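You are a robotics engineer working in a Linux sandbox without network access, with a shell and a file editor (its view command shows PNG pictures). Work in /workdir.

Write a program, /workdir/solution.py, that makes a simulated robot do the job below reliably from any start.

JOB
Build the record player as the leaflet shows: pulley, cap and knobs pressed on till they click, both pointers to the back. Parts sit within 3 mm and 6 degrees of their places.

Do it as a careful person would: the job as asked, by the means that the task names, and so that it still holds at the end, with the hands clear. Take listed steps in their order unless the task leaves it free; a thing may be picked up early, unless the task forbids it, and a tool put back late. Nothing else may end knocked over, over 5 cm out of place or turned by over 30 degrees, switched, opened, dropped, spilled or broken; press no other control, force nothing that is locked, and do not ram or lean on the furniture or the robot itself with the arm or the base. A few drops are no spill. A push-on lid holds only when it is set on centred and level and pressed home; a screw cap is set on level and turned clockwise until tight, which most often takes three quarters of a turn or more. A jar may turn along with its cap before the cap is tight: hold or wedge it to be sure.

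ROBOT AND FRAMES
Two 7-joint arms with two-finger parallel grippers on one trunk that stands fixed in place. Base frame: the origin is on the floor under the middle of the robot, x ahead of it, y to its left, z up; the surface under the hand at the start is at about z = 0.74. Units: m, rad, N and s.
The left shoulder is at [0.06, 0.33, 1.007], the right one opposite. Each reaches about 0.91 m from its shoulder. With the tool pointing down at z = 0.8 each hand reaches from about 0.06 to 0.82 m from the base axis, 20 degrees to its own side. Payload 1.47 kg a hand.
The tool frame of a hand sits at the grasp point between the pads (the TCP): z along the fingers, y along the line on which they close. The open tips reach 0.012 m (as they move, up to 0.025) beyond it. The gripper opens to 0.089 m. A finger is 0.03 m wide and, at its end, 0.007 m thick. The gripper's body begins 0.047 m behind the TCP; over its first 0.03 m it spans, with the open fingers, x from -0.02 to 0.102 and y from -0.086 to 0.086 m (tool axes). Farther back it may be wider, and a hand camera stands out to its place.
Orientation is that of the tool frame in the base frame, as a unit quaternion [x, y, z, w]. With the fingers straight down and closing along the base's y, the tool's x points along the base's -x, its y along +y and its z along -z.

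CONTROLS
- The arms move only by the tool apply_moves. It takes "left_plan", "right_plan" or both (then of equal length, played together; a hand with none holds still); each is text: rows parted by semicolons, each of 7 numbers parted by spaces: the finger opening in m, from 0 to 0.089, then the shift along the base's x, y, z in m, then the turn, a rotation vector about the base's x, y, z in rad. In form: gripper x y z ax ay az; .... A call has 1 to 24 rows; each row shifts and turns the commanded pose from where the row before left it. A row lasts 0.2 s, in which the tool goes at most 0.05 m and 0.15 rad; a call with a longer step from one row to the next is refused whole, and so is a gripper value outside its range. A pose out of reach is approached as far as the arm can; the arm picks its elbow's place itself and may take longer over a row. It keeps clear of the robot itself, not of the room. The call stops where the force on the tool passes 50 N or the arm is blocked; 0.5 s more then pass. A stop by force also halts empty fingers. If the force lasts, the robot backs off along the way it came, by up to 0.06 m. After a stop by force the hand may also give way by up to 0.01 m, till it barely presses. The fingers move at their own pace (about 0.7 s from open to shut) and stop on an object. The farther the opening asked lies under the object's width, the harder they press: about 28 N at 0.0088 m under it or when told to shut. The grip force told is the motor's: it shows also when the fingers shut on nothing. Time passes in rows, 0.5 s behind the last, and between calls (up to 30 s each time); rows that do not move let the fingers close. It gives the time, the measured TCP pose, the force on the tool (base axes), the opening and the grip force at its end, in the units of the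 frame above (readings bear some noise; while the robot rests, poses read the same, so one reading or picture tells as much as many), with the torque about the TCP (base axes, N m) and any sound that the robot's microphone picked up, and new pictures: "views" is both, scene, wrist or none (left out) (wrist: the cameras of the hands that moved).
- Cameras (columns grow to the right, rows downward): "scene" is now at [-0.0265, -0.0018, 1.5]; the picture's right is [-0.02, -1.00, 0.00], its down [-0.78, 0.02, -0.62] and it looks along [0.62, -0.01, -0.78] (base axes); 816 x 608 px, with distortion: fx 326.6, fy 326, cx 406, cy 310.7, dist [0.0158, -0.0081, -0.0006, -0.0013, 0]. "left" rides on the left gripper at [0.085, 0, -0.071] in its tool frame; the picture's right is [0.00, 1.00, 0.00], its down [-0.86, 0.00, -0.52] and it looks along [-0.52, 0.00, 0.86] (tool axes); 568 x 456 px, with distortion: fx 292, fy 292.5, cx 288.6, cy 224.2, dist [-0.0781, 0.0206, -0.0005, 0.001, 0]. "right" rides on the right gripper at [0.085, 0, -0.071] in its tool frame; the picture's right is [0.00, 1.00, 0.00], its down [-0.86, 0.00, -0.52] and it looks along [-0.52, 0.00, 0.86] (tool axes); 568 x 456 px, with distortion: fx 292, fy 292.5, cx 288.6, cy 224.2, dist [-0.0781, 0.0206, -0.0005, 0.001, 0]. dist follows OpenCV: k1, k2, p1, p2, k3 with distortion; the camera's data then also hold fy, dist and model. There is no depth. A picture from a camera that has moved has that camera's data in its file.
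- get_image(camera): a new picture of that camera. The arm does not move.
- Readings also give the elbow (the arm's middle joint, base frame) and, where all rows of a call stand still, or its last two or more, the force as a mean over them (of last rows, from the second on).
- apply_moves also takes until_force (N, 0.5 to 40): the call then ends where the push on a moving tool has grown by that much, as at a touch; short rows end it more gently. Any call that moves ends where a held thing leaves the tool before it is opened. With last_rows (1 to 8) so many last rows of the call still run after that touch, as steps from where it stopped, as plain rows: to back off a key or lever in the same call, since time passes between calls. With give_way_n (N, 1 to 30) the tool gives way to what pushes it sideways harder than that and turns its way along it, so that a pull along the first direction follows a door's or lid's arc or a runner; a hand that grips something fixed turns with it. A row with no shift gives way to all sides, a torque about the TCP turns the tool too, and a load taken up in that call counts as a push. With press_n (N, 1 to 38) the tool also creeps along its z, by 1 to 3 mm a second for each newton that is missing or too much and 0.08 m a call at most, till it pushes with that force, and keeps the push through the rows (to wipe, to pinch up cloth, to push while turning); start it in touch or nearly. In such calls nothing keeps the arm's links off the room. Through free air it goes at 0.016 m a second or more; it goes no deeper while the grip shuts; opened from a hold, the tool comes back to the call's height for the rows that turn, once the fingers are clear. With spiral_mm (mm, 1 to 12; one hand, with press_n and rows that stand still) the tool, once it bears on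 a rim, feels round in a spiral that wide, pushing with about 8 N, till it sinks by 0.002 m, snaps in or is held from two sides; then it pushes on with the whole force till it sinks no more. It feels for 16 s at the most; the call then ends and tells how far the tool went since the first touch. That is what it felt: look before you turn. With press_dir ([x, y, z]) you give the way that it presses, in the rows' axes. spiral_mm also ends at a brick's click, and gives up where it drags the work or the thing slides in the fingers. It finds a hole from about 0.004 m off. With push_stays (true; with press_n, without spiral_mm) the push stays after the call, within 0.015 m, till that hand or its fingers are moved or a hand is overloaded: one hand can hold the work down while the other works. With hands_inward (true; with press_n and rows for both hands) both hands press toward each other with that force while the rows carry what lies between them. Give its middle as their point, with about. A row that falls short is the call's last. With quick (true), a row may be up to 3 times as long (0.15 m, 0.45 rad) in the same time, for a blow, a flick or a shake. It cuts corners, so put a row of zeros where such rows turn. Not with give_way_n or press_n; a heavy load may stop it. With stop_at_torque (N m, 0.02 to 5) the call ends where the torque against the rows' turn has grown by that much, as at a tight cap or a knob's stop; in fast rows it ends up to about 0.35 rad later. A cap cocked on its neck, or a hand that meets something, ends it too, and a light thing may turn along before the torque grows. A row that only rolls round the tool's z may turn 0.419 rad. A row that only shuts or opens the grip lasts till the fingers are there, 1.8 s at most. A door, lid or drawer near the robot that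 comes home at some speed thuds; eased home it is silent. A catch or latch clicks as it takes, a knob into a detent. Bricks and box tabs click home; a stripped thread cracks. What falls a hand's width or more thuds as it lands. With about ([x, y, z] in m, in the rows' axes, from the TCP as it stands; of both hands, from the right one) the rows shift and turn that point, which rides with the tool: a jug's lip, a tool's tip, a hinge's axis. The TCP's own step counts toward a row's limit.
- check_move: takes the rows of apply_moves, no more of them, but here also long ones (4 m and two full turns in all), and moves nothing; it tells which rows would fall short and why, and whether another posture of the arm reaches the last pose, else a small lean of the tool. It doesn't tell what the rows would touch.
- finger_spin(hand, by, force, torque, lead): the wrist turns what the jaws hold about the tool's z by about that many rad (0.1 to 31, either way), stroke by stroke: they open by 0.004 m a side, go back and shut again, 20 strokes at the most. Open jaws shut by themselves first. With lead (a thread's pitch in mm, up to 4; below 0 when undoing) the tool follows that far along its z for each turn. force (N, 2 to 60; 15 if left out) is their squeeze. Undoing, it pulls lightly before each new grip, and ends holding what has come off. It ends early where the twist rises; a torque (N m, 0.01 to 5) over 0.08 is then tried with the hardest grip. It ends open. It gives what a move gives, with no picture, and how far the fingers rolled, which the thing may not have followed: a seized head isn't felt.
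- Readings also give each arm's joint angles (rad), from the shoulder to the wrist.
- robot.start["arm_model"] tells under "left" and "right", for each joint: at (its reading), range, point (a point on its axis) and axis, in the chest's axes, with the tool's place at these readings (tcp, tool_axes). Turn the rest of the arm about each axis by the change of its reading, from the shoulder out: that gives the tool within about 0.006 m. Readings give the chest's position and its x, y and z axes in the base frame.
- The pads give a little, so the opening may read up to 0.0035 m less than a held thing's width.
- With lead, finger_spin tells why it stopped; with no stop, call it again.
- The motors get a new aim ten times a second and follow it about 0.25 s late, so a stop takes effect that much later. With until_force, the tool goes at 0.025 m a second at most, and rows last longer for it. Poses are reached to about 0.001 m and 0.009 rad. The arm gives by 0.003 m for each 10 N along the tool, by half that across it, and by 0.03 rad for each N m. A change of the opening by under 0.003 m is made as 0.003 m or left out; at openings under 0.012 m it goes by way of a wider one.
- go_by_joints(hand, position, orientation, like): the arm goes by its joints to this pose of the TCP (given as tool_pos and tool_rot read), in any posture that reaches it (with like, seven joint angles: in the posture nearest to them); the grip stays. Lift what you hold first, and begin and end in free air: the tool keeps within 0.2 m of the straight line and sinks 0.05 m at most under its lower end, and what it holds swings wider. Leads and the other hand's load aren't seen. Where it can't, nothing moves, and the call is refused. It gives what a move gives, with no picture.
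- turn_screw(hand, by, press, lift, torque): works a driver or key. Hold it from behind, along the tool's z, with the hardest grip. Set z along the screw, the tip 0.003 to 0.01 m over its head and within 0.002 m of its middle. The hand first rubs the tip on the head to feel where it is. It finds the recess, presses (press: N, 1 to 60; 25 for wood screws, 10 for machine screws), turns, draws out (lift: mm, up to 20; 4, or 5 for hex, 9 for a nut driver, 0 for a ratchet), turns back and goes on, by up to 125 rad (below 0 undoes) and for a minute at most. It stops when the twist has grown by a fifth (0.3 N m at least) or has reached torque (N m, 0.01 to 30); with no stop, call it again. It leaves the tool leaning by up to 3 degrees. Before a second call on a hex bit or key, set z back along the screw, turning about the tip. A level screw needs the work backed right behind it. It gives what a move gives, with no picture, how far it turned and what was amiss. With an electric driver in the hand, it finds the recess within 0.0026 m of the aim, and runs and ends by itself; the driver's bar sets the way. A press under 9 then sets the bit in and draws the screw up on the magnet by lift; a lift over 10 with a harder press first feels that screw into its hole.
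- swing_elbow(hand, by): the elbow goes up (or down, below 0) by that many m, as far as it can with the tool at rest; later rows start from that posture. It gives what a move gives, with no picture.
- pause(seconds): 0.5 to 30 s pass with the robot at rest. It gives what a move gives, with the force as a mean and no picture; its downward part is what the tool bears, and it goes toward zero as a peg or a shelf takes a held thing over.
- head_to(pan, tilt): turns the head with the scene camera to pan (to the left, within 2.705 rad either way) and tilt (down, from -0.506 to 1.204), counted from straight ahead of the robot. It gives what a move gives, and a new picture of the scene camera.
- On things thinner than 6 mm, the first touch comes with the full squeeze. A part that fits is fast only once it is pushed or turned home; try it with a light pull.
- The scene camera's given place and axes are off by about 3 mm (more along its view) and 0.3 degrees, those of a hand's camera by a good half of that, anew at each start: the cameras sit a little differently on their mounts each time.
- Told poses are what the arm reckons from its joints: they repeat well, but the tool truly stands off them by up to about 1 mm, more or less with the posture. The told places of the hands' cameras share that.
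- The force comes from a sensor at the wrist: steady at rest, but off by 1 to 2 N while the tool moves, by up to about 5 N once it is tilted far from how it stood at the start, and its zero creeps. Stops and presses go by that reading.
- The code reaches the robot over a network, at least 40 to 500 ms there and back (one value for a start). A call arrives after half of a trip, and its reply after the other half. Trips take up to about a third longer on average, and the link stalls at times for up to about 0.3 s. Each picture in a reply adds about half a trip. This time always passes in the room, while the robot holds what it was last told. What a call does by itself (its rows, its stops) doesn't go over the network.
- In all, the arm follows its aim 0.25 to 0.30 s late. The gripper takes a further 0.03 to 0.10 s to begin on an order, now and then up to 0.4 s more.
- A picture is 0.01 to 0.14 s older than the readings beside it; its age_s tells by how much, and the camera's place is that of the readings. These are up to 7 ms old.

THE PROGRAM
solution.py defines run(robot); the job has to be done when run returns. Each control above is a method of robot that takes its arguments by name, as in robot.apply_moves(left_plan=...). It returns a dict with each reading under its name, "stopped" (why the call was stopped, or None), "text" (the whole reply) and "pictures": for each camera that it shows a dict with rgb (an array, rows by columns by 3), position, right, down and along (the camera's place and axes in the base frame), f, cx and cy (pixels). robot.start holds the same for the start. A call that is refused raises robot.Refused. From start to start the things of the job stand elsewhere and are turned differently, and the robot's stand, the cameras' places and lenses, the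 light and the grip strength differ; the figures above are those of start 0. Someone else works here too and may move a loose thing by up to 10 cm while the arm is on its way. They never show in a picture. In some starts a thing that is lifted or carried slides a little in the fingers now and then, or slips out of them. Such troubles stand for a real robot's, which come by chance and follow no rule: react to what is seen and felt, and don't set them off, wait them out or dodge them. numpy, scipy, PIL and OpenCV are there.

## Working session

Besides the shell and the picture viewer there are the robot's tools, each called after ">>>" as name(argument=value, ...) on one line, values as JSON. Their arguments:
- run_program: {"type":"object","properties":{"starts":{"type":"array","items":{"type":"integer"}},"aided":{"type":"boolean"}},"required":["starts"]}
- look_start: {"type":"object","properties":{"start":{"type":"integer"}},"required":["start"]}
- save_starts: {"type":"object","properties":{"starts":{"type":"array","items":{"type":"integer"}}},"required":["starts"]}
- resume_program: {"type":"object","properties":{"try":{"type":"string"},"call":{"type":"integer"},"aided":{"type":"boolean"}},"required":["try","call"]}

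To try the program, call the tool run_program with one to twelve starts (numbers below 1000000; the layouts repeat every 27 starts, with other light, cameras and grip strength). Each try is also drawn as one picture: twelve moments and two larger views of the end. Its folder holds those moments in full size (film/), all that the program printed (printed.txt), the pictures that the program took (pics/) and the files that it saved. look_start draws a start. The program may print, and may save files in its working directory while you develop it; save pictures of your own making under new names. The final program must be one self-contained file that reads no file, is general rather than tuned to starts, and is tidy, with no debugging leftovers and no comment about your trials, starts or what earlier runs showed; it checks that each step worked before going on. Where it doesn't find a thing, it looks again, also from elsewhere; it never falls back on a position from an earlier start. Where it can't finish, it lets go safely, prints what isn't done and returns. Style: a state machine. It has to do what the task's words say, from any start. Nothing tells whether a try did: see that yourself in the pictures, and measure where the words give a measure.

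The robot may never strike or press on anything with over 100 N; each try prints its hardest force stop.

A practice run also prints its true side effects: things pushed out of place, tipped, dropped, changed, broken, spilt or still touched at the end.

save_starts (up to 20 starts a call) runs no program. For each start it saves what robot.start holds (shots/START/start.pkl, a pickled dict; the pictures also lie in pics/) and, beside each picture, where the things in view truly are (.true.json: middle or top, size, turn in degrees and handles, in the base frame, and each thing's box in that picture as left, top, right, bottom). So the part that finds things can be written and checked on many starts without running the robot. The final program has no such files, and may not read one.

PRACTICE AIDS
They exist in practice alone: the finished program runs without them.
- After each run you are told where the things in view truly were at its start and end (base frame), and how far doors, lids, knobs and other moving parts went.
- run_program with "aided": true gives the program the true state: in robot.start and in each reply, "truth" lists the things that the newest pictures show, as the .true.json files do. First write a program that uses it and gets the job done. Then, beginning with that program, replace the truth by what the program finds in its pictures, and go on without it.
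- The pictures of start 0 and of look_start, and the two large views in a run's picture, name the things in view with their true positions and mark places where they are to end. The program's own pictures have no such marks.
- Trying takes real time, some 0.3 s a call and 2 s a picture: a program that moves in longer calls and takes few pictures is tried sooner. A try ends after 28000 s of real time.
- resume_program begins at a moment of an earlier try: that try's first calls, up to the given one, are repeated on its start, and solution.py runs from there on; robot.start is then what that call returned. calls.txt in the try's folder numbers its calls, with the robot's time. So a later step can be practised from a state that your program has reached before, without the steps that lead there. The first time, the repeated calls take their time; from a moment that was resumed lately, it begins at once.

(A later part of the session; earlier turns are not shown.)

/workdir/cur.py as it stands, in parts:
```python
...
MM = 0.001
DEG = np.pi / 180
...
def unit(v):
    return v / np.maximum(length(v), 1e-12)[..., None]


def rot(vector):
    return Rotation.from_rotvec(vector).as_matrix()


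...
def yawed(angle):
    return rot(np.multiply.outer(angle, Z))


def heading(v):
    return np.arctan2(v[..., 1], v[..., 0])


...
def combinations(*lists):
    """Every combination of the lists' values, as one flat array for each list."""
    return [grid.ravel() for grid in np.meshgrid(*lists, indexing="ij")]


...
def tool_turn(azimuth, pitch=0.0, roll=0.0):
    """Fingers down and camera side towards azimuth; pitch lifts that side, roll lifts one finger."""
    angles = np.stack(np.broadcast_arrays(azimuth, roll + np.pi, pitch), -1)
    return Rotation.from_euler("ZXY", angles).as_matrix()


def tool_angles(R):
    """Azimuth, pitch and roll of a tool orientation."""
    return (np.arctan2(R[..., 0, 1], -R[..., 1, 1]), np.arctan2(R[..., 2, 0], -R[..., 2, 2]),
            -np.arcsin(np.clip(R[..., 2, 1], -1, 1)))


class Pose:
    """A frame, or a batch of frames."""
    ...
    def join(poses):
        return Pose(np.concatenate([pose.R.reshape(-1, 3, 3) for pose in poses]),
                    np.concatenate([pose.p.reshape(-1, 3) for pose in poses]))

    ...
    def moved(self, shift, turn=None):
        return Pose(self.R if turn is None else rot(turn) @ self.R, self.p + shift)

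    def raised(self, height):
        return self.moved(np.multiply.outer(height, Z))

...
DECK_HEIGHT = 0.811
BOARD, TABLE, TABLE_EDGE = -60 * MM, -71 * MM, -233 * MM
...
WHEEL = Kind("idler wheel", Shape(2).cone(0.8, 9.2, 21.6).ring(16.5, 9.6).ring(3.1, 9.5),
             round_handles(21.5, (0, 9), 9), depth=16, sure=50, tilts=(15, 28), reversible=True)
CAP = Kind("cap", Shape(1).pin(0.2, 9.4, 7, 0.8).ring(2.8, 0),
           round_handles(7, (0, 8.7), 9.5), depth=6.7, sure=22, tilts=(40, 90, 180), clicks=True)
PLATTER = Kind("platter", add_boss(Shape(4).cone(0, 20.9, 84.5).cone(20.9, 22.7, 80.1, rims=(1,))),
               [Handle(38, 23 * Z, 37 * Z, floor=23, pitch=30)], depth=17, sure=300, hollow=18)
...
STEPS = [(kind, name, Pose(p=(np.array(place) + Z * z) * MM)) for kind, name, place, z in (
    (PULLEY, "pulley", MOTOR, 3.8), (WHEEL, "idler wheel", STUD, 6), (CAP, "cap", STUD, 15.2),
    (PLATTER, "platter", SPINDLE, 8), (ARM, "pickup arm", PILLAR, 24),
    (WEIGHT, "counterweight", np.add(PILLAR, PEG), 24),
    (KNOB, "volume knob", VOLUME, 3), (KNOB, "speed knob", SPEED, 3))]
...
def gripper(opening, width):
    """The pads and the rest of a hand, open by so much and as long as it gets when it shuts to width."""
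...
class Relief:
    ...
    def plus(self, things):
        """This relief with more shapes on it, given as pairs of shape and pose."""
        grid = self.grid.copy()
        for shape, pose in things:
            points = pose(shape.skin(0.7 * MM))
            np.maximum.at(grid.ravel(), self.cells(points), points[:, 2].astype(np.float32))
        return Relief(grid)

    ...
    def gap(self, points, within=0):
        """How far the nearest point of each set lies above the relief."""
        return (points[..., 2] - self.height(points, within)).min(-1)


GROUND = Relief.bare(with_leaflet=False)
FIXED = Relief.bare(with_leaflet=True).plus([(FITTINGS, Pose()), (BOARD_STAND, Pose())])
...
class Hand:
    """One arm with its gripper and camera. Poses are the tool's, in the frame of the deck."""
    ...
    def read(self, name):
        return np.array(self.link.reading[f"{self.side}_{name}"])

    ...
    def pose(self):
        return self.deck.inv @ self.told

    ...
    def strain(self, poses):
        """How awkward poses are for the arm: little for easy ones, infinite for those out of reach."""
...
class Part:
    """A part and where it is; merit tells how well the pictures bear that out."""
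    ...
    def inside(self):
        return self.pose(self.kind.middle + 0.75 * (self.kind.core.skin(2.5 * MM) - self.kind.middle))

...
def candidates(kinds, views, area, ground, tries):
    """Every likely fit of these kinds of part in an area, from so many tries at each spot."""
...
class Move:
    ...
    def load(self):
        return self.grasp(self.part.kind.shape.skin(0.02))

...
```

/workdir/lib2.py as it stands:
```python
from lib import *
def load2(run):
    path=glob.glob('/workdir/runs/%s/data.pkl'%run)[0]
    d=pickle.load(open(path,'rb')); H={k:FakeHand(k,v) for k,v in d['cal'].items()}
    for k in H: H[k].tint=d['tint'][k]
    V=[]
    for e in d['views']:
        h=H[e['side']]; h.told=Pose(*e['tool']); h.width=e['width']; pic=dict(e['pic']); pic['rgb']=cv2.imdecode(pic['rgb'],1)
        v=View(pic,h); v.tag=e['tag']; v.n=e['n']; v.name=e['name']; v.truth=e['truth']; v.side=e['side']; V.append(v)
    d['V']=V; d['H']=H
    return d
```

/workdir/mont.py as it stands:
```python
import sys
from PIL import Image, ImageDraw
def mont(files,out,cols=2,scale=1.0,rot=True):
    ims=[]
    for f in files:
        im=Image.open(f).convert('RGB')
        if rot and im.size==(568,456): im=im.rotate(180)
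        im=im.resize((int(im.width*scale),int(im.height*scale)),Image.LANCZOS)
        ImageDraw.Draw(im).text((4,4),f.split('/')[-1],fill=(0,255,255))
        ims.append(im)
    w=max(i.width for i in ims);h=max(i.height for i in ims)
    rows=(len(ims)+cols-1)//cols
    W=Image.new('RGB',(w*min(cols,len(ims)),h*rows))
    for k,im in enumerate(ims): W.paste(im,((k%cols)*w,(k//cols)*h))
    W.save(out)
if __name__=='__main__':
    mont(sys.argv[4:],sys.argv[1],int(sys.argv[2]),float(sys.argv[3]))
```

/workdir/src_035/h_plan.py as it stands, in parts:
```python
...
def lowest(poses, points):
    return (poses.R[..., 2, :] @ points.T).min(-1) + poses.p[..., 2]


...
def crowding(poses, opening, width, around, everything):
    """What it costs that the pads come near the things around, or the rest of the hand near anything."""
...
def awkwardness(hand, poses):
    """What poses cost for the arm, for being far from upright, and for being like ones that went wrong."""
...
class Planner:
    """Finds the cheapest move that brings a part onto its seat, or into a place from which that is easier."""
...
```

>>> run_program(starts=[217,218,219,220,221,222,223,224,225,226,236,263], aided=false)

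```text
start 217: the program ran to its end; ended at 832 s after 454 calls; force stops 0; side effects: none; picture: runs/036_start217/film.png
truly, at the start (base frame, m): idler wheel middle [0.716, -0.057, 0.755], turned 148.0 degrees; platter middle [0.685, 0.451, 0.77], turned -67.0 degrees; pickup arm middle [0.452, -0.078, 0.761], turned -159.0 degrees; counterweight middle [0.542, -0.144, 0.758], turned -31.0 degrees; motor pulley middle [0.751, -0.314, 0.746], turned 32.0 degrees; idler cap middle [0.703, -0.154, 0.756], turned 162.0 degrees; pointer knob middle [0.547, 0.462, 0.76], turned 166.0 degrees; pointer knob middle [0.414, 0.286, 0.753], turned 103.0 degrees; record player plinth middle [0.627, 0.125, 0.804], turned -90.0 degrees; grey job board middle [0.597, 0.125, 0.759], turned -90.0 degrees
truly, at the end (base frame, m): platter middle [0.632, 0.16, 0.838], turned -87.0 degrees; pickup arm middle [0.633, 0.021, 0.847], turned -90.0 degrees; counterweight middle [0.723, 0.025, 0.852], turned -52.0 degrees; pointer knob middle [0.541, 0.073, 0.823], turned -90.0 degrees; pointer knob middle [0.541, 0.241, 0.823], turned -89.0 degrees; valve carton middle [0.662, -0.808, 0.752], turned -10.0 degrees
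The record player is built.

start 218: the program ran to its end; ended at 760 s after 468 calls; force stops 0; side effects: none; picture: runs/036_start218/film.png
truly, at the start (base frame, m): idler wheel middle [0.772, -0.148, 0.755], turned 116.0 degrees; platter middle [0.77, 0.317, 0.77], turned 93.0 degrees; pickup arm middle [0.678, -0.307, 0.754], turned -171.0 degrees; counterweight middle [0.747, -0.298, 0.758], turned 83.0 degrees; motor pulley middle [0.456, -0.072, 0.746], turned 40.0 degrees; idler cap middle [0.66, -0.174, 0.756], turned 179.0 degrees; pointer knob middle [0.496, 0.083, 0.76], turned 134.0 degrees; pointer knob middle [0.458, 0.176, 0.751], turned -96.0 degrees; record player plinth middle [0.677, 0.075, 0.804], turned -90.0 degrees
truly, at the end (base frame, m): idler wheel middle [0.653, 0.16, 0.821], turned 116.0 degrees; platter middle [0.77, 0.317, 0.77], turned 93.0 degrees; pickup arm middle [0.678, -0.307, 0.754], turned -171.0 degrees; counterweight middle [0.747, -0.298, 0.758], turned 83.0 degrees; motor pulley middle [0.682, 0.168, 0.824], turned 101.0 degrees; idler cap middle [0.66, 0.126, 0.816], turned -127.0 degrees; pointer knob middle [0.496, 0.083, 0.76], turned 134.0 degrees; pointer knob middle [0.458, 0.176, 0.751], turned -96.0 degrees
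cap: carrying failed: stopped in row 16 (right hand): the held thing left the tool; the commanded pose is now the measured one
cap: no hold on the cap is in reach
cap: no hold on the cap is in reach
cap: no hold on the cap is in reach
cap: no hold on the cap is in reach
cap: no hold on the cap is in reach
cap: no hold on the cap is in reach
cap: no hold on the cap is in reach
cap: no hold on the cap is in reach
cap: no hold on the cap is in reach
cap: no hold on the cap is in reach
cap: no hold on the cap is in reach
cap: no hold on the cap is in reach
Not done: cap, platter, pickup arm, counterweight, volume knob, speed knob

start 219: the program ran to its end; ended at 756 s after 403 calls; force stops 0; side effects: none; picture: runs/036_start219/film.png
truly, at the start (base frame, m): idler wheel middle [0.528, -0.1, 0.755], turned -5.0 degrees; platter middle [0.699, 0.383, 0.77], turned -81.0 degrees; pickup arm middle [0.594, -0.301, 0.761], turned -179.0 degrees; counterweight middle [0.721, -0.4, 0.747], turned 65.0 degrees; motor pulley middle [0.493, -0.154, 0.757], turned -61.0 degrees; idler cap middle [0.67, -0.431, 0.745], turned 133.0 degrees; pointer knob middle [0.689, 0.222, 0.76], turned 60.0 degrees; pointer knob middle [0.542, 0.217, 0.76], turned 25.0 degrees; record player plinth middle [0.677, 0.025, 0.804], turned -90.0 degrees; grey job board middle [0.647, 0.025, 0.759], turned -90.0 degrees
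truly, at the end (base frame, m): platter middle [0.682, 0.06, 0.838], turned -111.0 degrees; pickup arm middle [0.683, -0.079, 0.847], turned -91.0 degrees; counterweight middle [0.772, -0.076, 0.852], turned 145.0 degrees; pointer knob middle [0.591, 0.141, 0.823], turned -88.0 degrees; pointer knob middle [0.591, -0.027, 0.823], turned -90.0 degrees
The record player is built.

start 220: the program ran to its end; ended at 699 s after 403 calls; force stops 0; side effects: none; picture: runs/036_start220/film.png
truly, at the start (base frame, m): idler wheel middle [0.435, -0.225, 0.755], turned -110.0 degrees; platter middle [0.581, 0.314, 0.77], turned -151.0 degrees; pickup arm middle [0.703, -0.358, 0.761], turned -80.0 degrees; counterweight middle [0.679, -0.296, 0.758], turned -130.0 degrees; motor pulley middle [0.51, -0.473, 0.746], turned 20.0 degrees; idler cap middle [0.686, -0.331, 0.756], turned -7.0 degrees; pointer knob middle [0.437, 0.217, 0.76], turned 166.0 degrees; pointer knob middle [0.479, 0.018, 0.76], turned 128.0 degrees; record player plinth middle [0.627, -0.025, 0.804], turned -90.0 degrees; grey job board middle [0.597, -0.025, 0.759], turned -90.0 degrees
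truly, at the end (base frame, m): platter middle [0.632, 0.01, 0.838], turned 179.0 degrees; pickup arm middle [0.633, -0.129, 0.847], turned -90.0 degrees; counterweight middle [0.722, -0.125, 0.852], turned -121.0 degrees; pointer knob middle [0.541, -0.077, 0.823], turned -92.0 degrees; pointer knob middle [0.541, 0.091, 0.823], turned -89.0 degrees
The record player is built.

start 221: the program ran to its end; ended at 747 s after 505 calls; force stops 0; side effects: none; picture: runs/036_start221/film.png
truly, at the start (base frame, m): idler wheel middle [0.689, -0.288, 0.755], turned -63.0 degrees; platter middle [0.66, 0.313, 0.77], turned -152.0 degrees; pickup arm middle [0.76, -0.285, 0.764], turned -86.0 degrees; counterweight middle [0.766, -0.192, 0.758], turned -123.0 degrees; motor pulley middle [0.522, 0.092, 0.757], turned -21.0 degrees; idler cap middle [0.499, -0.246, 0.756], turned -66.0 degrees; pointer knob middle [0.482, 0.241, 0.76], turned 137.0 degrees; pointer knob middle [0.455, 0.006, 0.749], turned -107.0 degrees; record player plinth middle [0.677, -0.025, 0.804], turned -90.0 degrees; grey job board middle [0.647, -0.025, 0.759], turned -90.0 degrees
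truly, at the end (base frame, m): platter middle [0.682, 0.01, 0.838], turned -152.0 degrees; pickup arm middle [0.683, -0.129, 0.847], turned -91.0 degrees; counterweight middle [0.772, -0.126, 0.852], turned 169.0 degrees; pointer knob middle [0.591, -0.077, 0.823], turned -89.0 degrees; pointer knob middle [0.591, 0.091, 0.823], turned -90.0 degrees
counterweight: carrying failed: stopped in row 3 (right hand): the held thing left the tool; the commanded pose is now the measured one
The record player is built.

start 222: the program ran to its end; ended at 587 s after 413 calls; force stops 0; side effects: none; picture: runs/036_start222/film.png
truly, at the start (base frame, m): idler wheel middle [0.485, -0.023, 0.755], turned -126.0 degrees; platter middle [0.717, 0.451, 0.77], turned 66.0 degrees; pickup arm middle [0.516, 0.045, 0.761], turned -173.0 degrees; counterweight middle [0.634, -0.182, 0.758], turned -11.0 degrees; motor pulley middle [0.565, -0.197, 0.757], turned -139.0 degrees; idler cap middle [0.525, 0.215, 0.756], turned 80.0 degrees; pointer knob middle [0.458, 0.256, 0.749], turned 164.0 degrees; pointer knob middle [0.499, 0.425, 0.76], turned -38.0 degrees; record player plinth middle [0.677, 0.125, 0.804], turned -90.0 degrees; grey job board middle [0.647, 0.125, 0.759], turned -90.0 degrees
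truly, at the end (base frame, m): platter middle [0.682, 0.16, 0.838], turned 36.0 degrees; pickup arm middle [0.683, 0.021, 0.847], turned -91.0 degrees; counterweight middle [0.772, 0.025, 0.852], turned -68.0 degrees; pointer knob middle [0.591, 0.241, 0.823], turned -90.0 degrees; pointer knob middle [0.591, 0.073, 0.823], turned -92.0 degrees
The record player is built.

start 223: the program ran to its end; ended at 781 s after 470 calls; force stops 0; side effects: none; picture: runs/036_start223/film.png
truly, at the start (base frame, m): idler wheel middle [0.455, -0.198, 0.755], turned 8.0 degrees; platter middle [0.461, 0.476, 0.77], turned 124.0 degrees; pickup arm middle [0.338, -0.204, 0.761], turned -139.0 degrees; counterweight middle [0.518, -0.141, 0.758], turned -88.0 degrees; motor pulley middle [0.293, 0.124, 0.757], turned 117.0 degrees; idler cap middle [0.519, -0.075, 0.756], turned 122.0 degrees; pointer knob middle [0.24, 0.061, 0.76], turned 31.0 degrees; pointer knob middle [0.235, 0.204, 0.76], turned 35.0 degrees; record player plinth middle [0.427, 0.125, 0.804], turned -90.0 degrees; grey job board middle [0.397, 0.125, 0.759], turned -90.0 degrees
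truly, at the end (base frame, m): platter middle [0.432, 0.16, 0.838], turned 84.0 degrees; pickup arm middle [0.433, 0.02, 0.847], turned -90.0 degrees; counterweight middle [0.522, 0.026, 0.852], turned -105.0 degrees; pointer knob middle [0.341, 0.073, 0.823], turned -89.0 degrees; pointer knob middle [0.341, 0.241, 0.823], turned -90.0 degrees; valve carton middle [0.462, -0.808, 0.752], turned -10.0 degrees; brown mailer left inner wall middle [0.347, -0.907, 0.741], turned to -0.0 degrees (shut 90.0, open 0.0)
truly, parts that move: brown mailer left inner wall turns from 90 (shut) to 0 (open) degrees: -0 at the start, -0 to -0 on the way, -0 at the end
pulley: carrying failed: stopped in row 6 (left hand): the held thing left the tool; the commanded pose is now the measured one
idler wheel: the idler wheel is no longer where it was
The record player is built.

start 224: the program ran to its end; ended at 691 s after 427 calls; force stops 0; side effects: none; picture: runs/036_start224/film.png
truly, at the start (base frame, m): idler wheel middle [0.432, -0.043, 0.755], turned -20.0 degrees; platter middle [0.612, 0.488, 0.77], turned 146.0 degrees; pickup arm middle [0.661, -0.234, 0.754], turned 127.0 degrees; counterweight middle [0.615, -0.06, 0.758], turned 18.0 degrees; motor pulley middle [0.539, -0.073, 0.757], turned 21.0 degrees; idler cap middle [0.751, -0.01, 0.756], turned 8.0 degrees; pointer knob middle [0.443, 0.462, 0.76], turned 138.0 degrees; pointer knob middle [0.455, 0.252, 0.76], turned -159.0 degrees; record player plinth middle [0.627, 0.175, 0.804], turned -90.0 degrees; grey job board middle [0.597, 0.175, 0.759], turned -90.0 degrees
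truly, at the end (base frame, m): platter middle [0.632, 0.21, 0.838], turned 112.0 degrees; pickup arm middle [0.633, 0.071, 0.847], turned -91.0 degrees; counterweight middle [0.722, 0.075, 0.852], turned 31.0 degrees; pointer knob middle [0.541, 0.291, 0.823], turned -90.0 degrees; pointer knob middle [0.541, 0.123, 0.823], turned -89.0 degrees; brown mailer left inner wall middle [0.547, -0.856, 0.741], turned to -0.0 degrees (shut 90.0, open 0.0); valve carton middle [0.662, -0.758, 0.752], turned -10.0 degrees; brown mailer left wall top middle [0.547, -0.888, 0.741], turned to -0.0 degrees (shut 90.0, open 0.0)
truly, parts that move: brown mailer left inner wall turns from 90 (shut) to 0 (open) degrees: -0 at the start, -0 to -0 on the way, -0 at the end; brown mailer left wall top turns from 90 (shut) to 0 (open) degrees: -0 at the start, -0 to -0 on the way, -0 at the end
pickup arm: carrying failed: stopped in row 3 (right hand): the held thing left the tool; the commanded pose is now the measured one
The record player is built.

start 225: the program ran to its end; ended at 641 s after 448 calls; force stops 0; side effects: none; picture: runs/036_start225/film.png
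truly, at the start (base frame, m): idler wheel middle [0.805, -0.417, 0.744], turned -163.0 degrees; platter middle [0.739, 0.336, 0.77], turned -9.0 degrees; pickup arm middle [0.563, -0.299, 0.761], turned 122.0 degrees; counterweight middle [0.52, -0.206, 0.758], turned -74.0 degrees; motor pulley middle [0.486, -0.147, 0.757], turned -124.0 degrees; idler cap middle [0.512, -0.246, 0.756], turned -4.0 degrees; pointer knob middle [0.467, 0.269, 0.751], turned 90.0 degrees; pointer knob middle [0.503, -0.016, 0.76], turned -152.0 degrees; record player plinth middle [0.677, 0.025, 0.804], turned -90.0 degrees; grey job board middle [0.647, 0.025, 0.759], turned -90.0 degrees
truly, at the end (base frame, m): platter middle [0.682, 0.06, 0.838], turned -28.0 degrees; pickup arm middle [0.683, -0.079, 0.847], turned -90.0 degrees; counterweight middle [0.773, -0.074, 0.852], turned -144.0 degrees; pointer knob middle [0.591, 0.141, 0.823], turned -88.0 degrees; pointer knob middle [0.591, -0.027, 0.823], turned -90.0 degrees
platter: the platter is no longer where it was
The record player is built.

start 226: the program ran to its end; ended at 575 s after 385 calls; force stops 0; side effects: none; picture: runs/036_start226/film.png
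truly, at the start (base frame, m): idler wheel middle [0.423, 0.099, 0.754], turned 32.0 degrees; platter middle [0.719, 0.468, 0.77], turned 92.0 degrees; pickup arm middle [0.626, -0.292, 0.75], turned 82.0 degrees; counterweight middle [0.443, -0.096, 0.758], turned -21.0 degrees; motor pulley middle [0.488, -0.021, 0.757], turned -110.0 degrees; idler cap middle [0.69, -0.095, 0.756], turned -45.0 degrees; pointer knob middle [0.455, 0.49, 0.76], turned 81.0 degrees; pointer knob middle [0.485, 0.081, 0.76], turned 113.0 degrees; record player plinth middle [0.627, 0.125, 0.804], turned -90.0 degrees; grey job board middle [0.597, 0.125, 0.759], turned -90.0 degrees
truly, at the end (base frame, m): platter middle [0.632, 0.16, 0.838], turned 62.0 degrees; pickup arm middle [0.633, 0.021, 0.847], turned -91.0 degrees; counterweight middle [0.722, 0.025, 0.852], turned -61.0 degrees; pointer knob middle [0.541, 0.073, 0.823], turned -90.0 degrees; pointer knob middle [0.541, 0.241, 0.823], turned -90.0 degrees; valve carton middle [0.662, -0.808, 0.752], turned -10.0 degrees
The record player is built.

start 236: the program ran to its end; ended at 796 s after 516 calls; force stops 0; side effects: none; picture: runs/036_start236/film.png
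truly, at the start (base frame, m): idler wheel middle [0.372, -0.249, 0.753], turned -90.0 degrees; platter middle [0.62, 0.346, 0.77], turned 104.0 degrees; pickup arm middle [0.627, -0.427, 0.754], turned -116.0 degrees; counterweight middle [0.674, -0.222, 0.758], turned 81.0 degrees; motor pulley middle [0.428, -0.285, 0.757], turned -71.0 degrees; idler cap middle [0.42, 0.056, 0.756], turned 10.0 degrees; pointer knob middle [0.527, 0.215, 0.76], turned -149.0 degrees; pointer knob middle [0.575, 0.205, 0.76], turned 57.0 degrees; record player plinth middle [0.577, -0.025, 0.804], turned -90.0 degrees; grey job board middle [0.547, -0.025, 0.759], turned -90.0 degrees
truly, at the end (base frame, m): platter middle [0.582, 0.01, 0.838], turned 75.0 degrees; pickup arm middle [0.583, -0.13, 0.847], turned -90.0 degrees; counterweight middle [0.672, -0.125, 0.852], turned 151.0 degrees; pointer knob middle [0.491, -0.077, 0.823], turned -90.0 degrees; pointer knob middle [0.491, 0.091, 0.823], turned -89.0 degrees
idler wheel: carrying failed: stopped in row 12 (left hand): the held thing left the tool; the commanded pose is now the measured one
speed knob: carrying failed: stopped in row 8 (left hand): the held thing left the tool; the commanded pose is now the measured one
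The record player is built.

start 263: the program ran to its end; ended at 652 s after 435 calls; force stops 0; side effects: none; picture: runs/036_start263/film.png
truly, at the start (base frame, m): idler wheel middle [0.372, -0.249, 0.753], turned -90.0 degrees; platter middle [0.62, 0.346, 0.77], turned 104.0 degrees; pickup arm middle [0.627, -0.427, 0.754], turned -116.0 degrees; counterweight middle [0.674, -0.222, 0.758], turned 81.0 degrees; motor pulley middle [0.428, -0.285, 0.757], turned -71.0 degrees; idler cap middle [0.42, 0.056, 0.756], turned 10.0 degrees; pointer knob middle [0.527, 0.215, 0.76], turned -149.0 degrees; pointer knob middle [0.575, 0.205, 0.76], turned 57.0 degrees; record player plinth middle [0.577, -0.025, 0.804], turned -90.0 degrees; grey job board middle [0.547, -0.025, 0.759], turned -90.0 degrees
truly, at the end (base frame, m): platter middle [0.582, 0.01, 0.838], turned 74.0 degrees; pickup arm middle [0.583, -0.129, 0.847], turned -90.0 degrees; counterweight middle [0.672, -0.125, 0.852], turned 141.0 degrees; pointer knob middle [0.491, -0.077, 0.823], turned -89.0 degrees; pointer knob middle [0.491, 0.091, 0.823], turned -91.0 degrees
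cap: it does not sit as it should
The record player is built.
```

```bash
cd /workdir && cp solution.py final_036.py && P=runs/036_start218/pics; ls $P | grep png | sort -n | sed -n 30,62p | tr '\n' ' '; F=$(ls $P | grep png | sort -n | tail -8 | head -6 | sed "s|^|$P/|"); python mont.py v/m218.png 3 0.9 $F
```

```text
123_left.png 139_left.png 142_left.png 155_right.png 158_right.png 165_right.png 182_left.png 185_left.png 191_right.png 194_right.png 199_right.png 214_right.png 219_right.png 223_right.png 229_left.png 232_left.png 238_left.png 241_left.png 245_left.png 248_left.png 253_left.png 256_left.png 259_left.png 262_left.png 265_left.png 268_left.png 271_left.png 277_right.png 280_right.png 283_right.png 286_right.png 289_right.png 292_right.png 
```

View /workdir/v/m218.png

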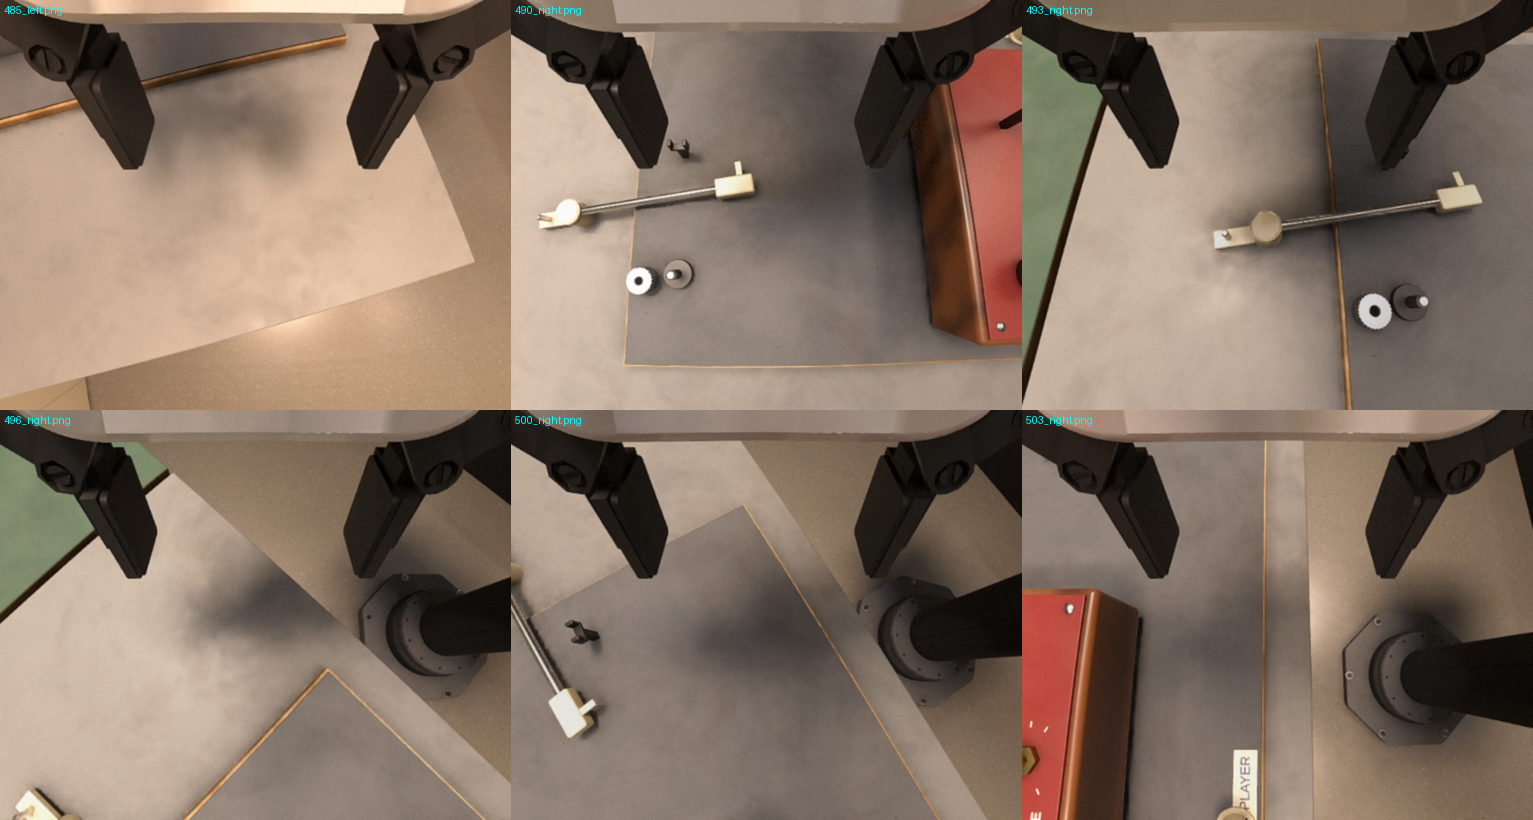

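```bash
cd /workdir && P=runs/036_start218/pics; python mont.py v/m218.png 3 0.9 $P/214_right.png $P/229_left.png $P/232_left.png $P/238_left.png $P/241_left.png $P/245_left.png
cat > t54.py <<'E'
import cur as S, replay, time
from cur import *
hands,view,files=replay.load(S,'runs/036_start218')
def f(v,k=1e3): return '('+','.join('%.1f'%(x*k) for x in v)+')'
ground=GROUND.plus([(WHEEL.shape,STEPS[1][2])])
for pair in ((229,232),(238,241),(245,248)):
    vs=[view(files[k]) for k in pair]
    found=candidates({CAP},vs,np.array([(-0.05,0.02),(0.02,0.08)]),ground,6)
    for p in sorted(found,key=lambda p:-p.merit)[:2]: print(pair,f(p.pose.p),'tilt %.0f head %.0f merit %.0f share %.2f'%(p.pose.tilt/DEG,heading(p.pose.axis)/DEG,p.merit,p.share),f(p.middle))
E
cat src/*.py > cur.py; python t54.py
```

```text
left [0.7  0.69 0.74 0.63 0.68]
right [0.71 0.59 0.71 0.61 0.78]
(229, 232) (-16.6,50.6,-0.0) tilt 0 head -109 merit 43 share 0.64 (-16.6,50.6,4.7)
(229, 232) (-16.4,50.8,9.4) tilt 180 head -134 merit 26 share 0.54 (-16.4,50.8,4.7)
(238, 241) (-16.7,50.6,0.0) tilt 0 head -123 merit 50 share 0.69 (-16.7,50.6,4.7)
(238, 241) (-16.7,50.3,9.4) tilt 180 head 81 merit 38 share 0.66 (-16.7,50.3,4.7)
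(245, 248) (-16.4,50.6,-0.0) tilt 0 head -99 merit 49 share 0.68 (-16.4,50.6,4.7)
(245, 248) (-16.4,50.6,-0.0) tilt 0 head -98 merit 48 share 0.68 (-16.4,50.6,4.7)
```

View /workdir/v/m218.png

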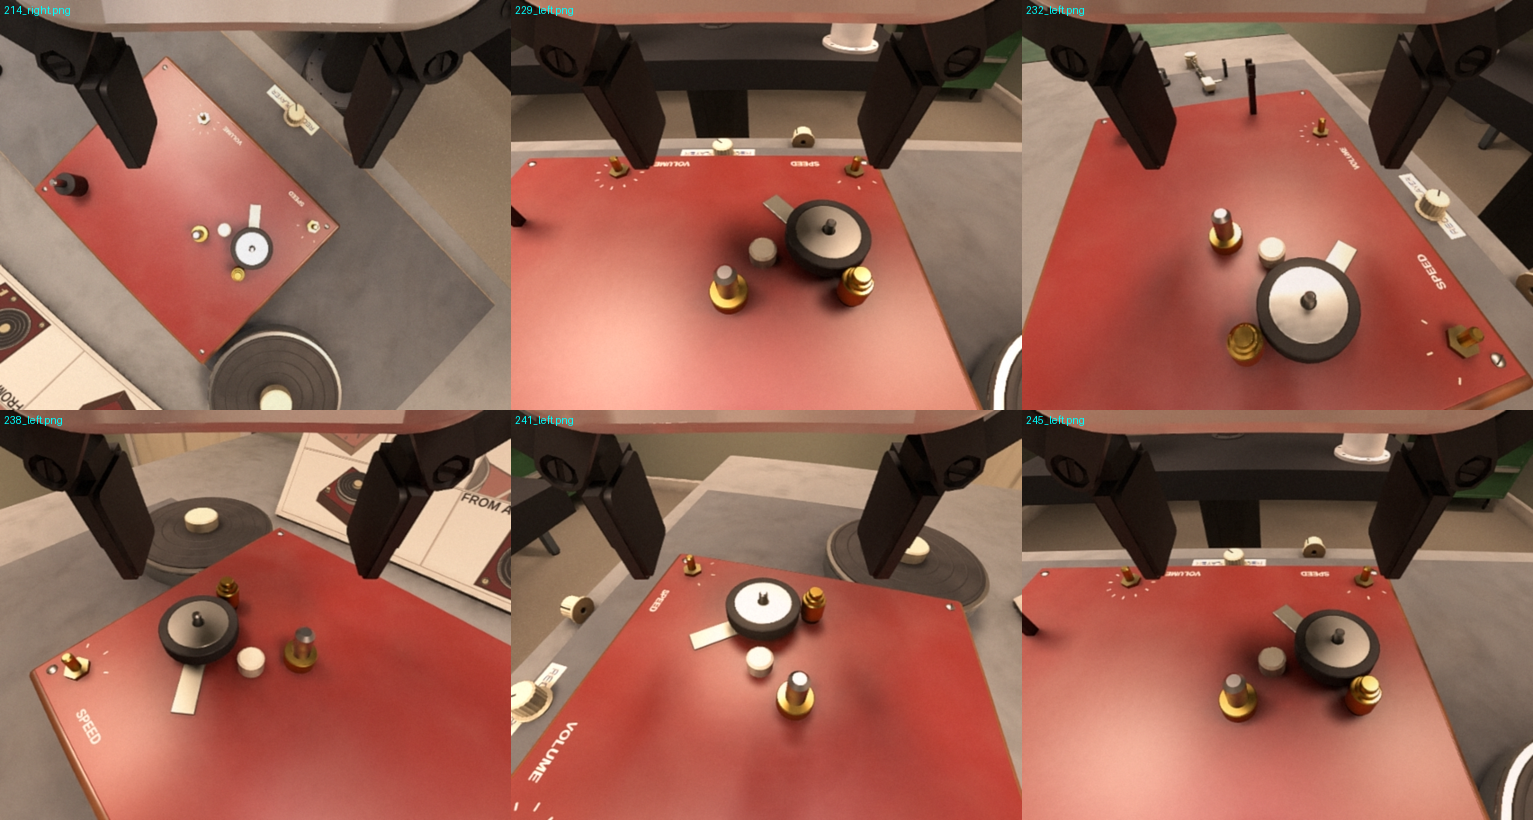

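```bash
cd /workdir && nproc && grep -l "Planner" t*.py | tail -5; cat t48.py | head -60
```

```text
2
t18.py
t19.py
t25.py
t26.py
t42.py
from lib2 import *
d=load2('031_start181'); kind=WHEEL
placed=[Part(k,s) for k,_,s in STEPS[:1]]
R=[v for v in d['V'] if v.tag=='locate' and v.name=='idler wheel' and 255<v.n<345]
print([v.n for v in R])
for W in (R[:2],R[2:4],R[4:7],R[7:9]):
    c=np.array([-0.022,0.085,0.023]); area=c[:2,None]+(-.05,.05)
    F=candidates([kind],W,area,GROUND,6)+toppled(kind,W,area,GROUND); F=choose(F,placed)
    print(['%.0f m%.0f e%.0f %s %s'%(q.pose.tilt/DEG,q.merit,length(q.pose(kind.centre)-c)/MM,q.pinned,((q.pose.p-STEPS[1][2].p)/MM).round(1)) for q in F[:3]])
```

```bash
cd /workdir && cat >> src/h_plan.py <<'E'


def escapes(part, ground, around):
    """For ways all round, the shift that best brings a part into the open, and what that costs."""
    ways, spans = yawed(np.arange(0, 360, 10) * DEG)[..., 0], np.arange(0, 121, 3) * MM
    shifts, level = ways[:, None] * spans[:, None], ground.height(part.middle)
    points = part.inside[::len(part.inside) // 100 + 1] + shifts[:, :, None]
    ahead = part.middle + shifts + 15 * MM * ways[:, None]
    free = np.logical_and.accumulate((around.gap(points) > 0) & (ground.height(ahead) > level - MM), 1)
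    cramp = sum((around.height(points, within) > level + 3 * MM).mean(-1) for within in (10, 16, 22))
    good = free & (cramp < cramp[:, :1] - 0.3) & (ahead[..., 0] > TABLE_EDGE + 30 * MM)
    costs = np.where(good, 4 * cramp + spans / 0.03, np.inf)
    return shifts[np.arange(len(ways)), costs.argmin(1)], costs.min(1)


def pushers(top):
    """Poses in which the shut fingers stand just behind the origin, to push a thing of this height along x."""
    pads = gripper(0.0, 0.0)[0].skin(2 * MM)
    side, pitch, roll, height = combinations(np.arange(4) * 90 * DEG, np.arange(-30, 46, 15) * DEG,
                                             np.array([-15, 0, 15]) * DEG, np.array([0.3, 0.45, 0.6]) * min(top, 0.018))
    poses = Pose(tool_turn(side, pitch, roll))
    poses = poses.raised(height - lowest(poses, pads))
    face = np.where(poses(pads)[..., 2:] < top, poses(pads), np.nan)
    return poses.moved(-np.c_[np.nanmax(face[..., 0], 1) + 4 * MM, np.nanmean(face[..., 1], 1), 0 * side]), height


def pushing(hands, part, ground, around):
    """The best hand, and the poses between which its shut fingers push a part into the open; or None."""
    level, skin = ground.height(part.middle), part.pose(part.kind.skin) - part.middle
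    shifts, shift_costs = escapes(part, ground, around)
    poses, heights = pushers(part.middle[2] + skin[:, 2].max() - level)
    way, pose = combinations(np.flatnonzero(np.isfinite(shift_costs)), np.arange(len(poses)))
    if not len(way):
        return None
    turns = yawed(heading(shifts))
    rears = np.where(np.abs(turns[..., 1] @ skin.T) < 7 * MM, turns[..., 0] @ skin.T, 0).min(1)
    places = part.middle + rears[:, None] * turns[..., 0] + (level - part.middle[2]) * Z
    starts, pushes = Pose(turns, places)[way] @ poses[pose], (shifts + 4 * MM * turns[..., 0])[way]
    everything = around.plus([(part.kind.shape, part.pose)])
    costs = shift_costs[way] + heights[pose] / (5 * MM) + crowding(starts, 0.0, 0.0, everything, everything)
    costs = costs + [awkwardness(hand, starts) + hand.strain(starts.moved(pushes)) for hand in hands]
    for best in np.argsort(costs, None)[:min(np.isfinite(costs).sum(), 200)]:
        side, k = np.unravel_index(best, costs.shape)
        if np.isfinite(crowding(starts[k].moved(np.linspace(0, pushes[k], 12)), 0.0, 0.0, around, around)).all():
            return hands[side], starts[k], starts[k].moved(pushes[k])
    return None
E
cat src/*.py > cur.py
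cat > t55.py <<'E'
from cur import *
import sys,time,pickle
class L: reading={s+'_'+k:v for s in('left','right') for k,v in (('tool_rot',[0,1,0,0]),('tool_pos',[0.4,0,1.0]),('joint angles',[0]*7),('width',0.089))}
hands=[Hand(L,s) for s in('left','right')]
def f(v,k=1e3): return '('+','.join('%.0f'%(x*k) for x in v)+')'
rng=np.random.default_rng(int(sys.argv[1])); out=[]
decks=[(0.677,0.075),(0.577,0.175),(0.477,-0.025),(0.627,0.025)]
for step in map(int,sys.argv[3:]):
    kind,name,seat=STEPS[step]; placed=[Part(k,s) for k,n,s in STEPS[:step]]
    around=FIXED.plus([(p.kind.shape,p.pose) for p in placed]); ground=GROUND.plus([(p.kind.shape,p.pose) for p in placed if p.kind in(PLATTER,WHEEL)])
    n=none=saved=0
    while n<int(sys.argv[2]):
        for h in hands: h.deck=Pose(p=(*decks[n%4],DECK_HEIGHT))
        xy=seat.p[:2]+rng.normal(0,0.035,2); tilt=rng.choice([0,0,90,180] if not kind.reversible else [0,90])*DEG
        if abs(xy[0])>0.103 or abs(xy[1])>0.133: continue
        R=yawed(rng.uniform(0,6.28))@rot(tilt*Y); pose=Pose(R,np.r_[xy,0]-R@kind.middle); pose=pose.raised(-lowest(pose,kind.skin))
        part=Part(kind,pose)
        if around.gap(pose(kind.skin))<-1e-4: continue
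        n+=1
        if Planner(hands,part,seat,ground,around).best(): continue
        none+=1; t=time.process_time(); push=pushing(hands,part,ground,around); t=time.process_time()-t
        ok=False
        if push:
            h,a,b=push; d=b.p-a.p; moved=Part(kind,pose.moved(d-4*MM*unit(d))); ok=bool(Planner(hands,moved,seat,ground,around).best())
        saved+=ok; out.append((step,xy,tilt))
        print(' ',name,f(xy),'tilt %.0f'%(tilt/DEG),push and (h.side,f(tool_angles(a.R),1/DEG),f(d)),ok,'%.1fs'%t,flush=True)
    print(name,n,'no hold',none,'saved',saved,flush=True)
E
(timeout 560 python t55.py 1 50 0 2 > mc1.txt 2>&1 &  timeout 560 python t55.py 2 40 5 6 7 > mc2.txt 2>&1; wait); cat mc1.txt mc2.txt
```

```text
pulley 50 no hold 0 saved 0
  cap (6,69) tilt 90 None False 0.5s
  cap (11,63) tilt 0 ('left', '(20,0,-0)', '(32,12,0)') True 0.3s
  cap (-22,46) tilt 90 ('right', '(30,0,-0)', '(-24,-14,0)') True 0.3s
  cap (-3,61) tilt 0 None False 0.5s
  cap (9,66) tilt 180 ('left', '(30,0,-0)', '(35,20,0)') True 0.3s
cap 50 no hold 5 saved 3
  counterweight (102,-118) tilt 0 None False 0.3s
  counterweight (91,-81) tilt 0 None False 0.2s
counterweight 40 no hold 2 saved 0
volume knob 40 no hold 0 saved 0
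speed knob 40 no hold 0 saved 0
```

```bash
cd /workdir && cat > t56.py <<'E'
from cur import *
class L: reading={s+'_'+k:v for s in('left','right') for k,v in (('tool_rot',[0,1,0,0]),('tool_pos',[0.4,0,1.0]),('joint angles',[0]*7),('width',0.089))}
hands=[Hand(L,s) for s in('left','right')]
for h in hands: h.deck=Pose(p=(0.627,0.075,DECK_HEIGHT))
def f(v,k=1e3): return '('+','.join('%.0f'%(x*k) for x in v)+')'
for step,xy,tilt in ((2,(-16.6,50.6),0),(2,(6,69),90),(2,(-3,61),0),(2,(-8,54),0),(5,(102,-118),0),(5,(91,-81),0),(5,(43,-86),0),(7,(-93,95),0),(7,(-66,122),0),(6,(-62,-58),0)):
    kind,name,seat=STEPS[step]; placed=[Part(k,s) for k,n,s in STEPS[:step]]
    around=FIXED.plus([(p.kind.shape,p.pose) for p in placed]); ground=GROUND.plus([(p.kind.shape,p.pose) for p in placed if p.kind in(PLATTER,WHEEL)])
    R=rot(tilt*DEG*Y); pose=Pose(R,np.r_[xy,0]*MM-R@kind.middle); pose=pose.raised(-lowest(pose,kind.skin)); part=Part(kind,pose)
    s,c=escapes(part,ground,around); push=pushing(hands,part,ground,around)
    ok=None
    if push:
        h,a,b=push; d=b.p-a.p; ok=bool(Planner(hands,Part(kind,pose.moved(d-4*MM*unit(d))),seat,ground,around).best())
    print(name,xy,'gap %.0f'%(around.gap(pose(kind.skin))*1e3),'hold',bool(Planner(hands,part,seat,ground,around).best()),'ways',[k*10 for k in range(36) if np.isfinite(c[k])],push and (h.side,f(tool_angles(a.R),1/DEG),f(d)),ok)
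E
python t56.py
```

```text
cap (-16.6, 50.6) gap 0 hold False ways [0, 10, 20, 30, 40, 160, 170, 180, 190, 200, 210, 220, 230, 240, 250, 260, 270, 280] ('left', '(30,0,-0)', '(-32,-19,0)') True
cap (6, 69) gap 0 hold False ways [0, 10, 20, 30, 40, 50, 60, 210, 220, 230, 240, 290, 300, 310, 320, 330, 340, 350] None None
cap (-3, 61) gap 0 hold False ways [0, 10, 20, 30, 40, 50, 200, 210, 220, 230, 240, 250, 320, 330, 340, 350] None None
cap (-8, 54) gap 0 hold True ways [0, 10, 20, 30, 40, 50, 180, 190, 200, 210, 220, 230, 240, 250, 260, 350] ('left', '(30,0,-0)', '(-37,-22,0)') True
counterweight (102, -118) gap -33 hold True ways [190, 200, 210, 220, 230, 240, 250, 260, 270, 280, 290] None None
counterweight (91, -81) gap 0 hold True ways [30, 40, 50, 60, 70, 80, 90, 100, 110, 120, 130, 140, 150, 160, 170] None None
counterweight (43, -86) gap -44 hold False ways [20, 30, 40, 50, 60, 70, 80, 90, 100, 110, 120, 130, 140, 150, 160, 170] None None
speed knob (-93, 95) gap 0 hold True ways [220, 230, 240, 250, 260, 270] ('left', '(-40,-15,-0)', '(-10,-12,0)') True
speed knob (-66, 122) gap 0 hold True ways [10, 20, 30, 40, 50, 60, 240, 250] ('left', '(60,0,-0)', '(-38,-66,0)') True
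volume knob (-62, -58) gap 0 hold True ways [110, 120, 130, 300, 310, 320, 330, 340, 350] ('left', '(-50,0,-0)', '(8,-10,0)') True
```

```bash
cd /workdir && python - <<'E'
s=open('src/h_plan.py').read()
a=s.index('def pushers'); b=s.index('def pushing')
s=s[:a]+'''def pushers(top):
    """Poses in which the shut fingers stand just behind the origin, to push a thing of this height along x; costs."""
    side, pitch, roll, share, aside = combinations(np.arange(4) * 90 * DEG, np.arange(-30, 46, 15) * DEG,
                                                   np.array([-15, 0, 15]) * DEG, (0.3, 0.45, 0.6), (-4 * MM, 0, 4 * MM))
    pads, poses = gripper(0.0, 0.0)[0].skin(2 * MM), Pose(tool_turn(side, pitch, roll))
    poses = poses.raised(share * min(top, 18 * MM) - lowest(poses, pads))
    face = np.where(poses(pads)[..., 2:] < top, poses(pads), np.nan)
    behind = np.c_[np.nanmax(face[..., 0], 1) + 4 * MM, np.nanmean(face[..., 1], 1) + aside, 0 * aside]
    return poses.moved(-behind), 2 * share + np.abs(aside) / (2 * MM)


'''+s[b:]
s=s.replace("poses, heights = pushers(","poses, pose_costs = pushers(").replace("heights[pose] / (5 * MM)","pose_costs[pose]")
open('src/h_plan.py','w').write(s)
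E
cat src/*.py > cur.py; python t56.py | sed 's/ways \[[^]]*\]//'; (timeout 500 python t55.py 3 150 2 > mc1.txt 2>&1 &  timeout 500 python t55.py 2 130 5 > mc2.txt 2>&1; wait); cat mc1.txt mc2.txt
```

```text
cap (-16.6, 50.6) gap 0 hold False  ('left', '(30,0,-0)', '(-32,-19,0)') True
cap (6, 69) gap 0 hold False  ('left', '(30,0,-0)', '(35,20,0)') True
cap (-3, 61) gap 0 hold False  ('left', '(20,0,-0)', '(46,17,0)') True
cap (-8, 54) gap 0 hold True  ('left', '(30,0,-0)', '(-37,-22,0)') True
counterweight (102, -118) gap -33 hold True  None None
counterweight (91, -81) gap 0 hold True  None None
counterweight (43, -86) gap -44 hold False  None None
speed knob (-93, 95) gap 0 hold True  ('left', '(-40,-15,-0)', '(-10,-12,0)') True
speed knob (-66, 122) gap 0 hold True  ('left', '(60,0,-0)', '(-38,-66,0)') True
volume knob (-62, -58) gap 0 hold True  ('left', '(-50,0,-0)', '(8,-10,0)') True
  cap (6,70) tilt 0 ('left', '(40,30,15)', '(-47,-39,0)') True 0.6s
  cap (6,68) tilt 180 ('left', '(30,0,-0)', '(37,21,0)') True 0.6s
  cap (4,65) tilt 0 ('left', '(20,0,-0)', '(40,15,0)') True 0.7s
  cap (-17,49) tilt 0 ('right', '(30,0,-0)', '(-29,-17,0)') True 0.7s
  cap (2,71) tilt 180 None False 0.3s
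cap 150 no hold 5 saved 4
  counterweight (102,-118) tilt 0 None False 0.5s
  counterweight (91,-81) tilt 0 None False 0.4s
  counterweight (88,-119) tilt 0 None False 0.3s
  counterweight (97,-123) tilt 0 ('right', '(20,30,15)', '(-35,-13,0)') True 0.4s
  counterweight (95,-80) tilt 0 None False 0.4s
  counterweight (45,-115) tilt 0 None False 0.3s
  counterweight (101,-120) tilt 0 None False 0.4s
counterweight 130 no hold 7 saved 1
```

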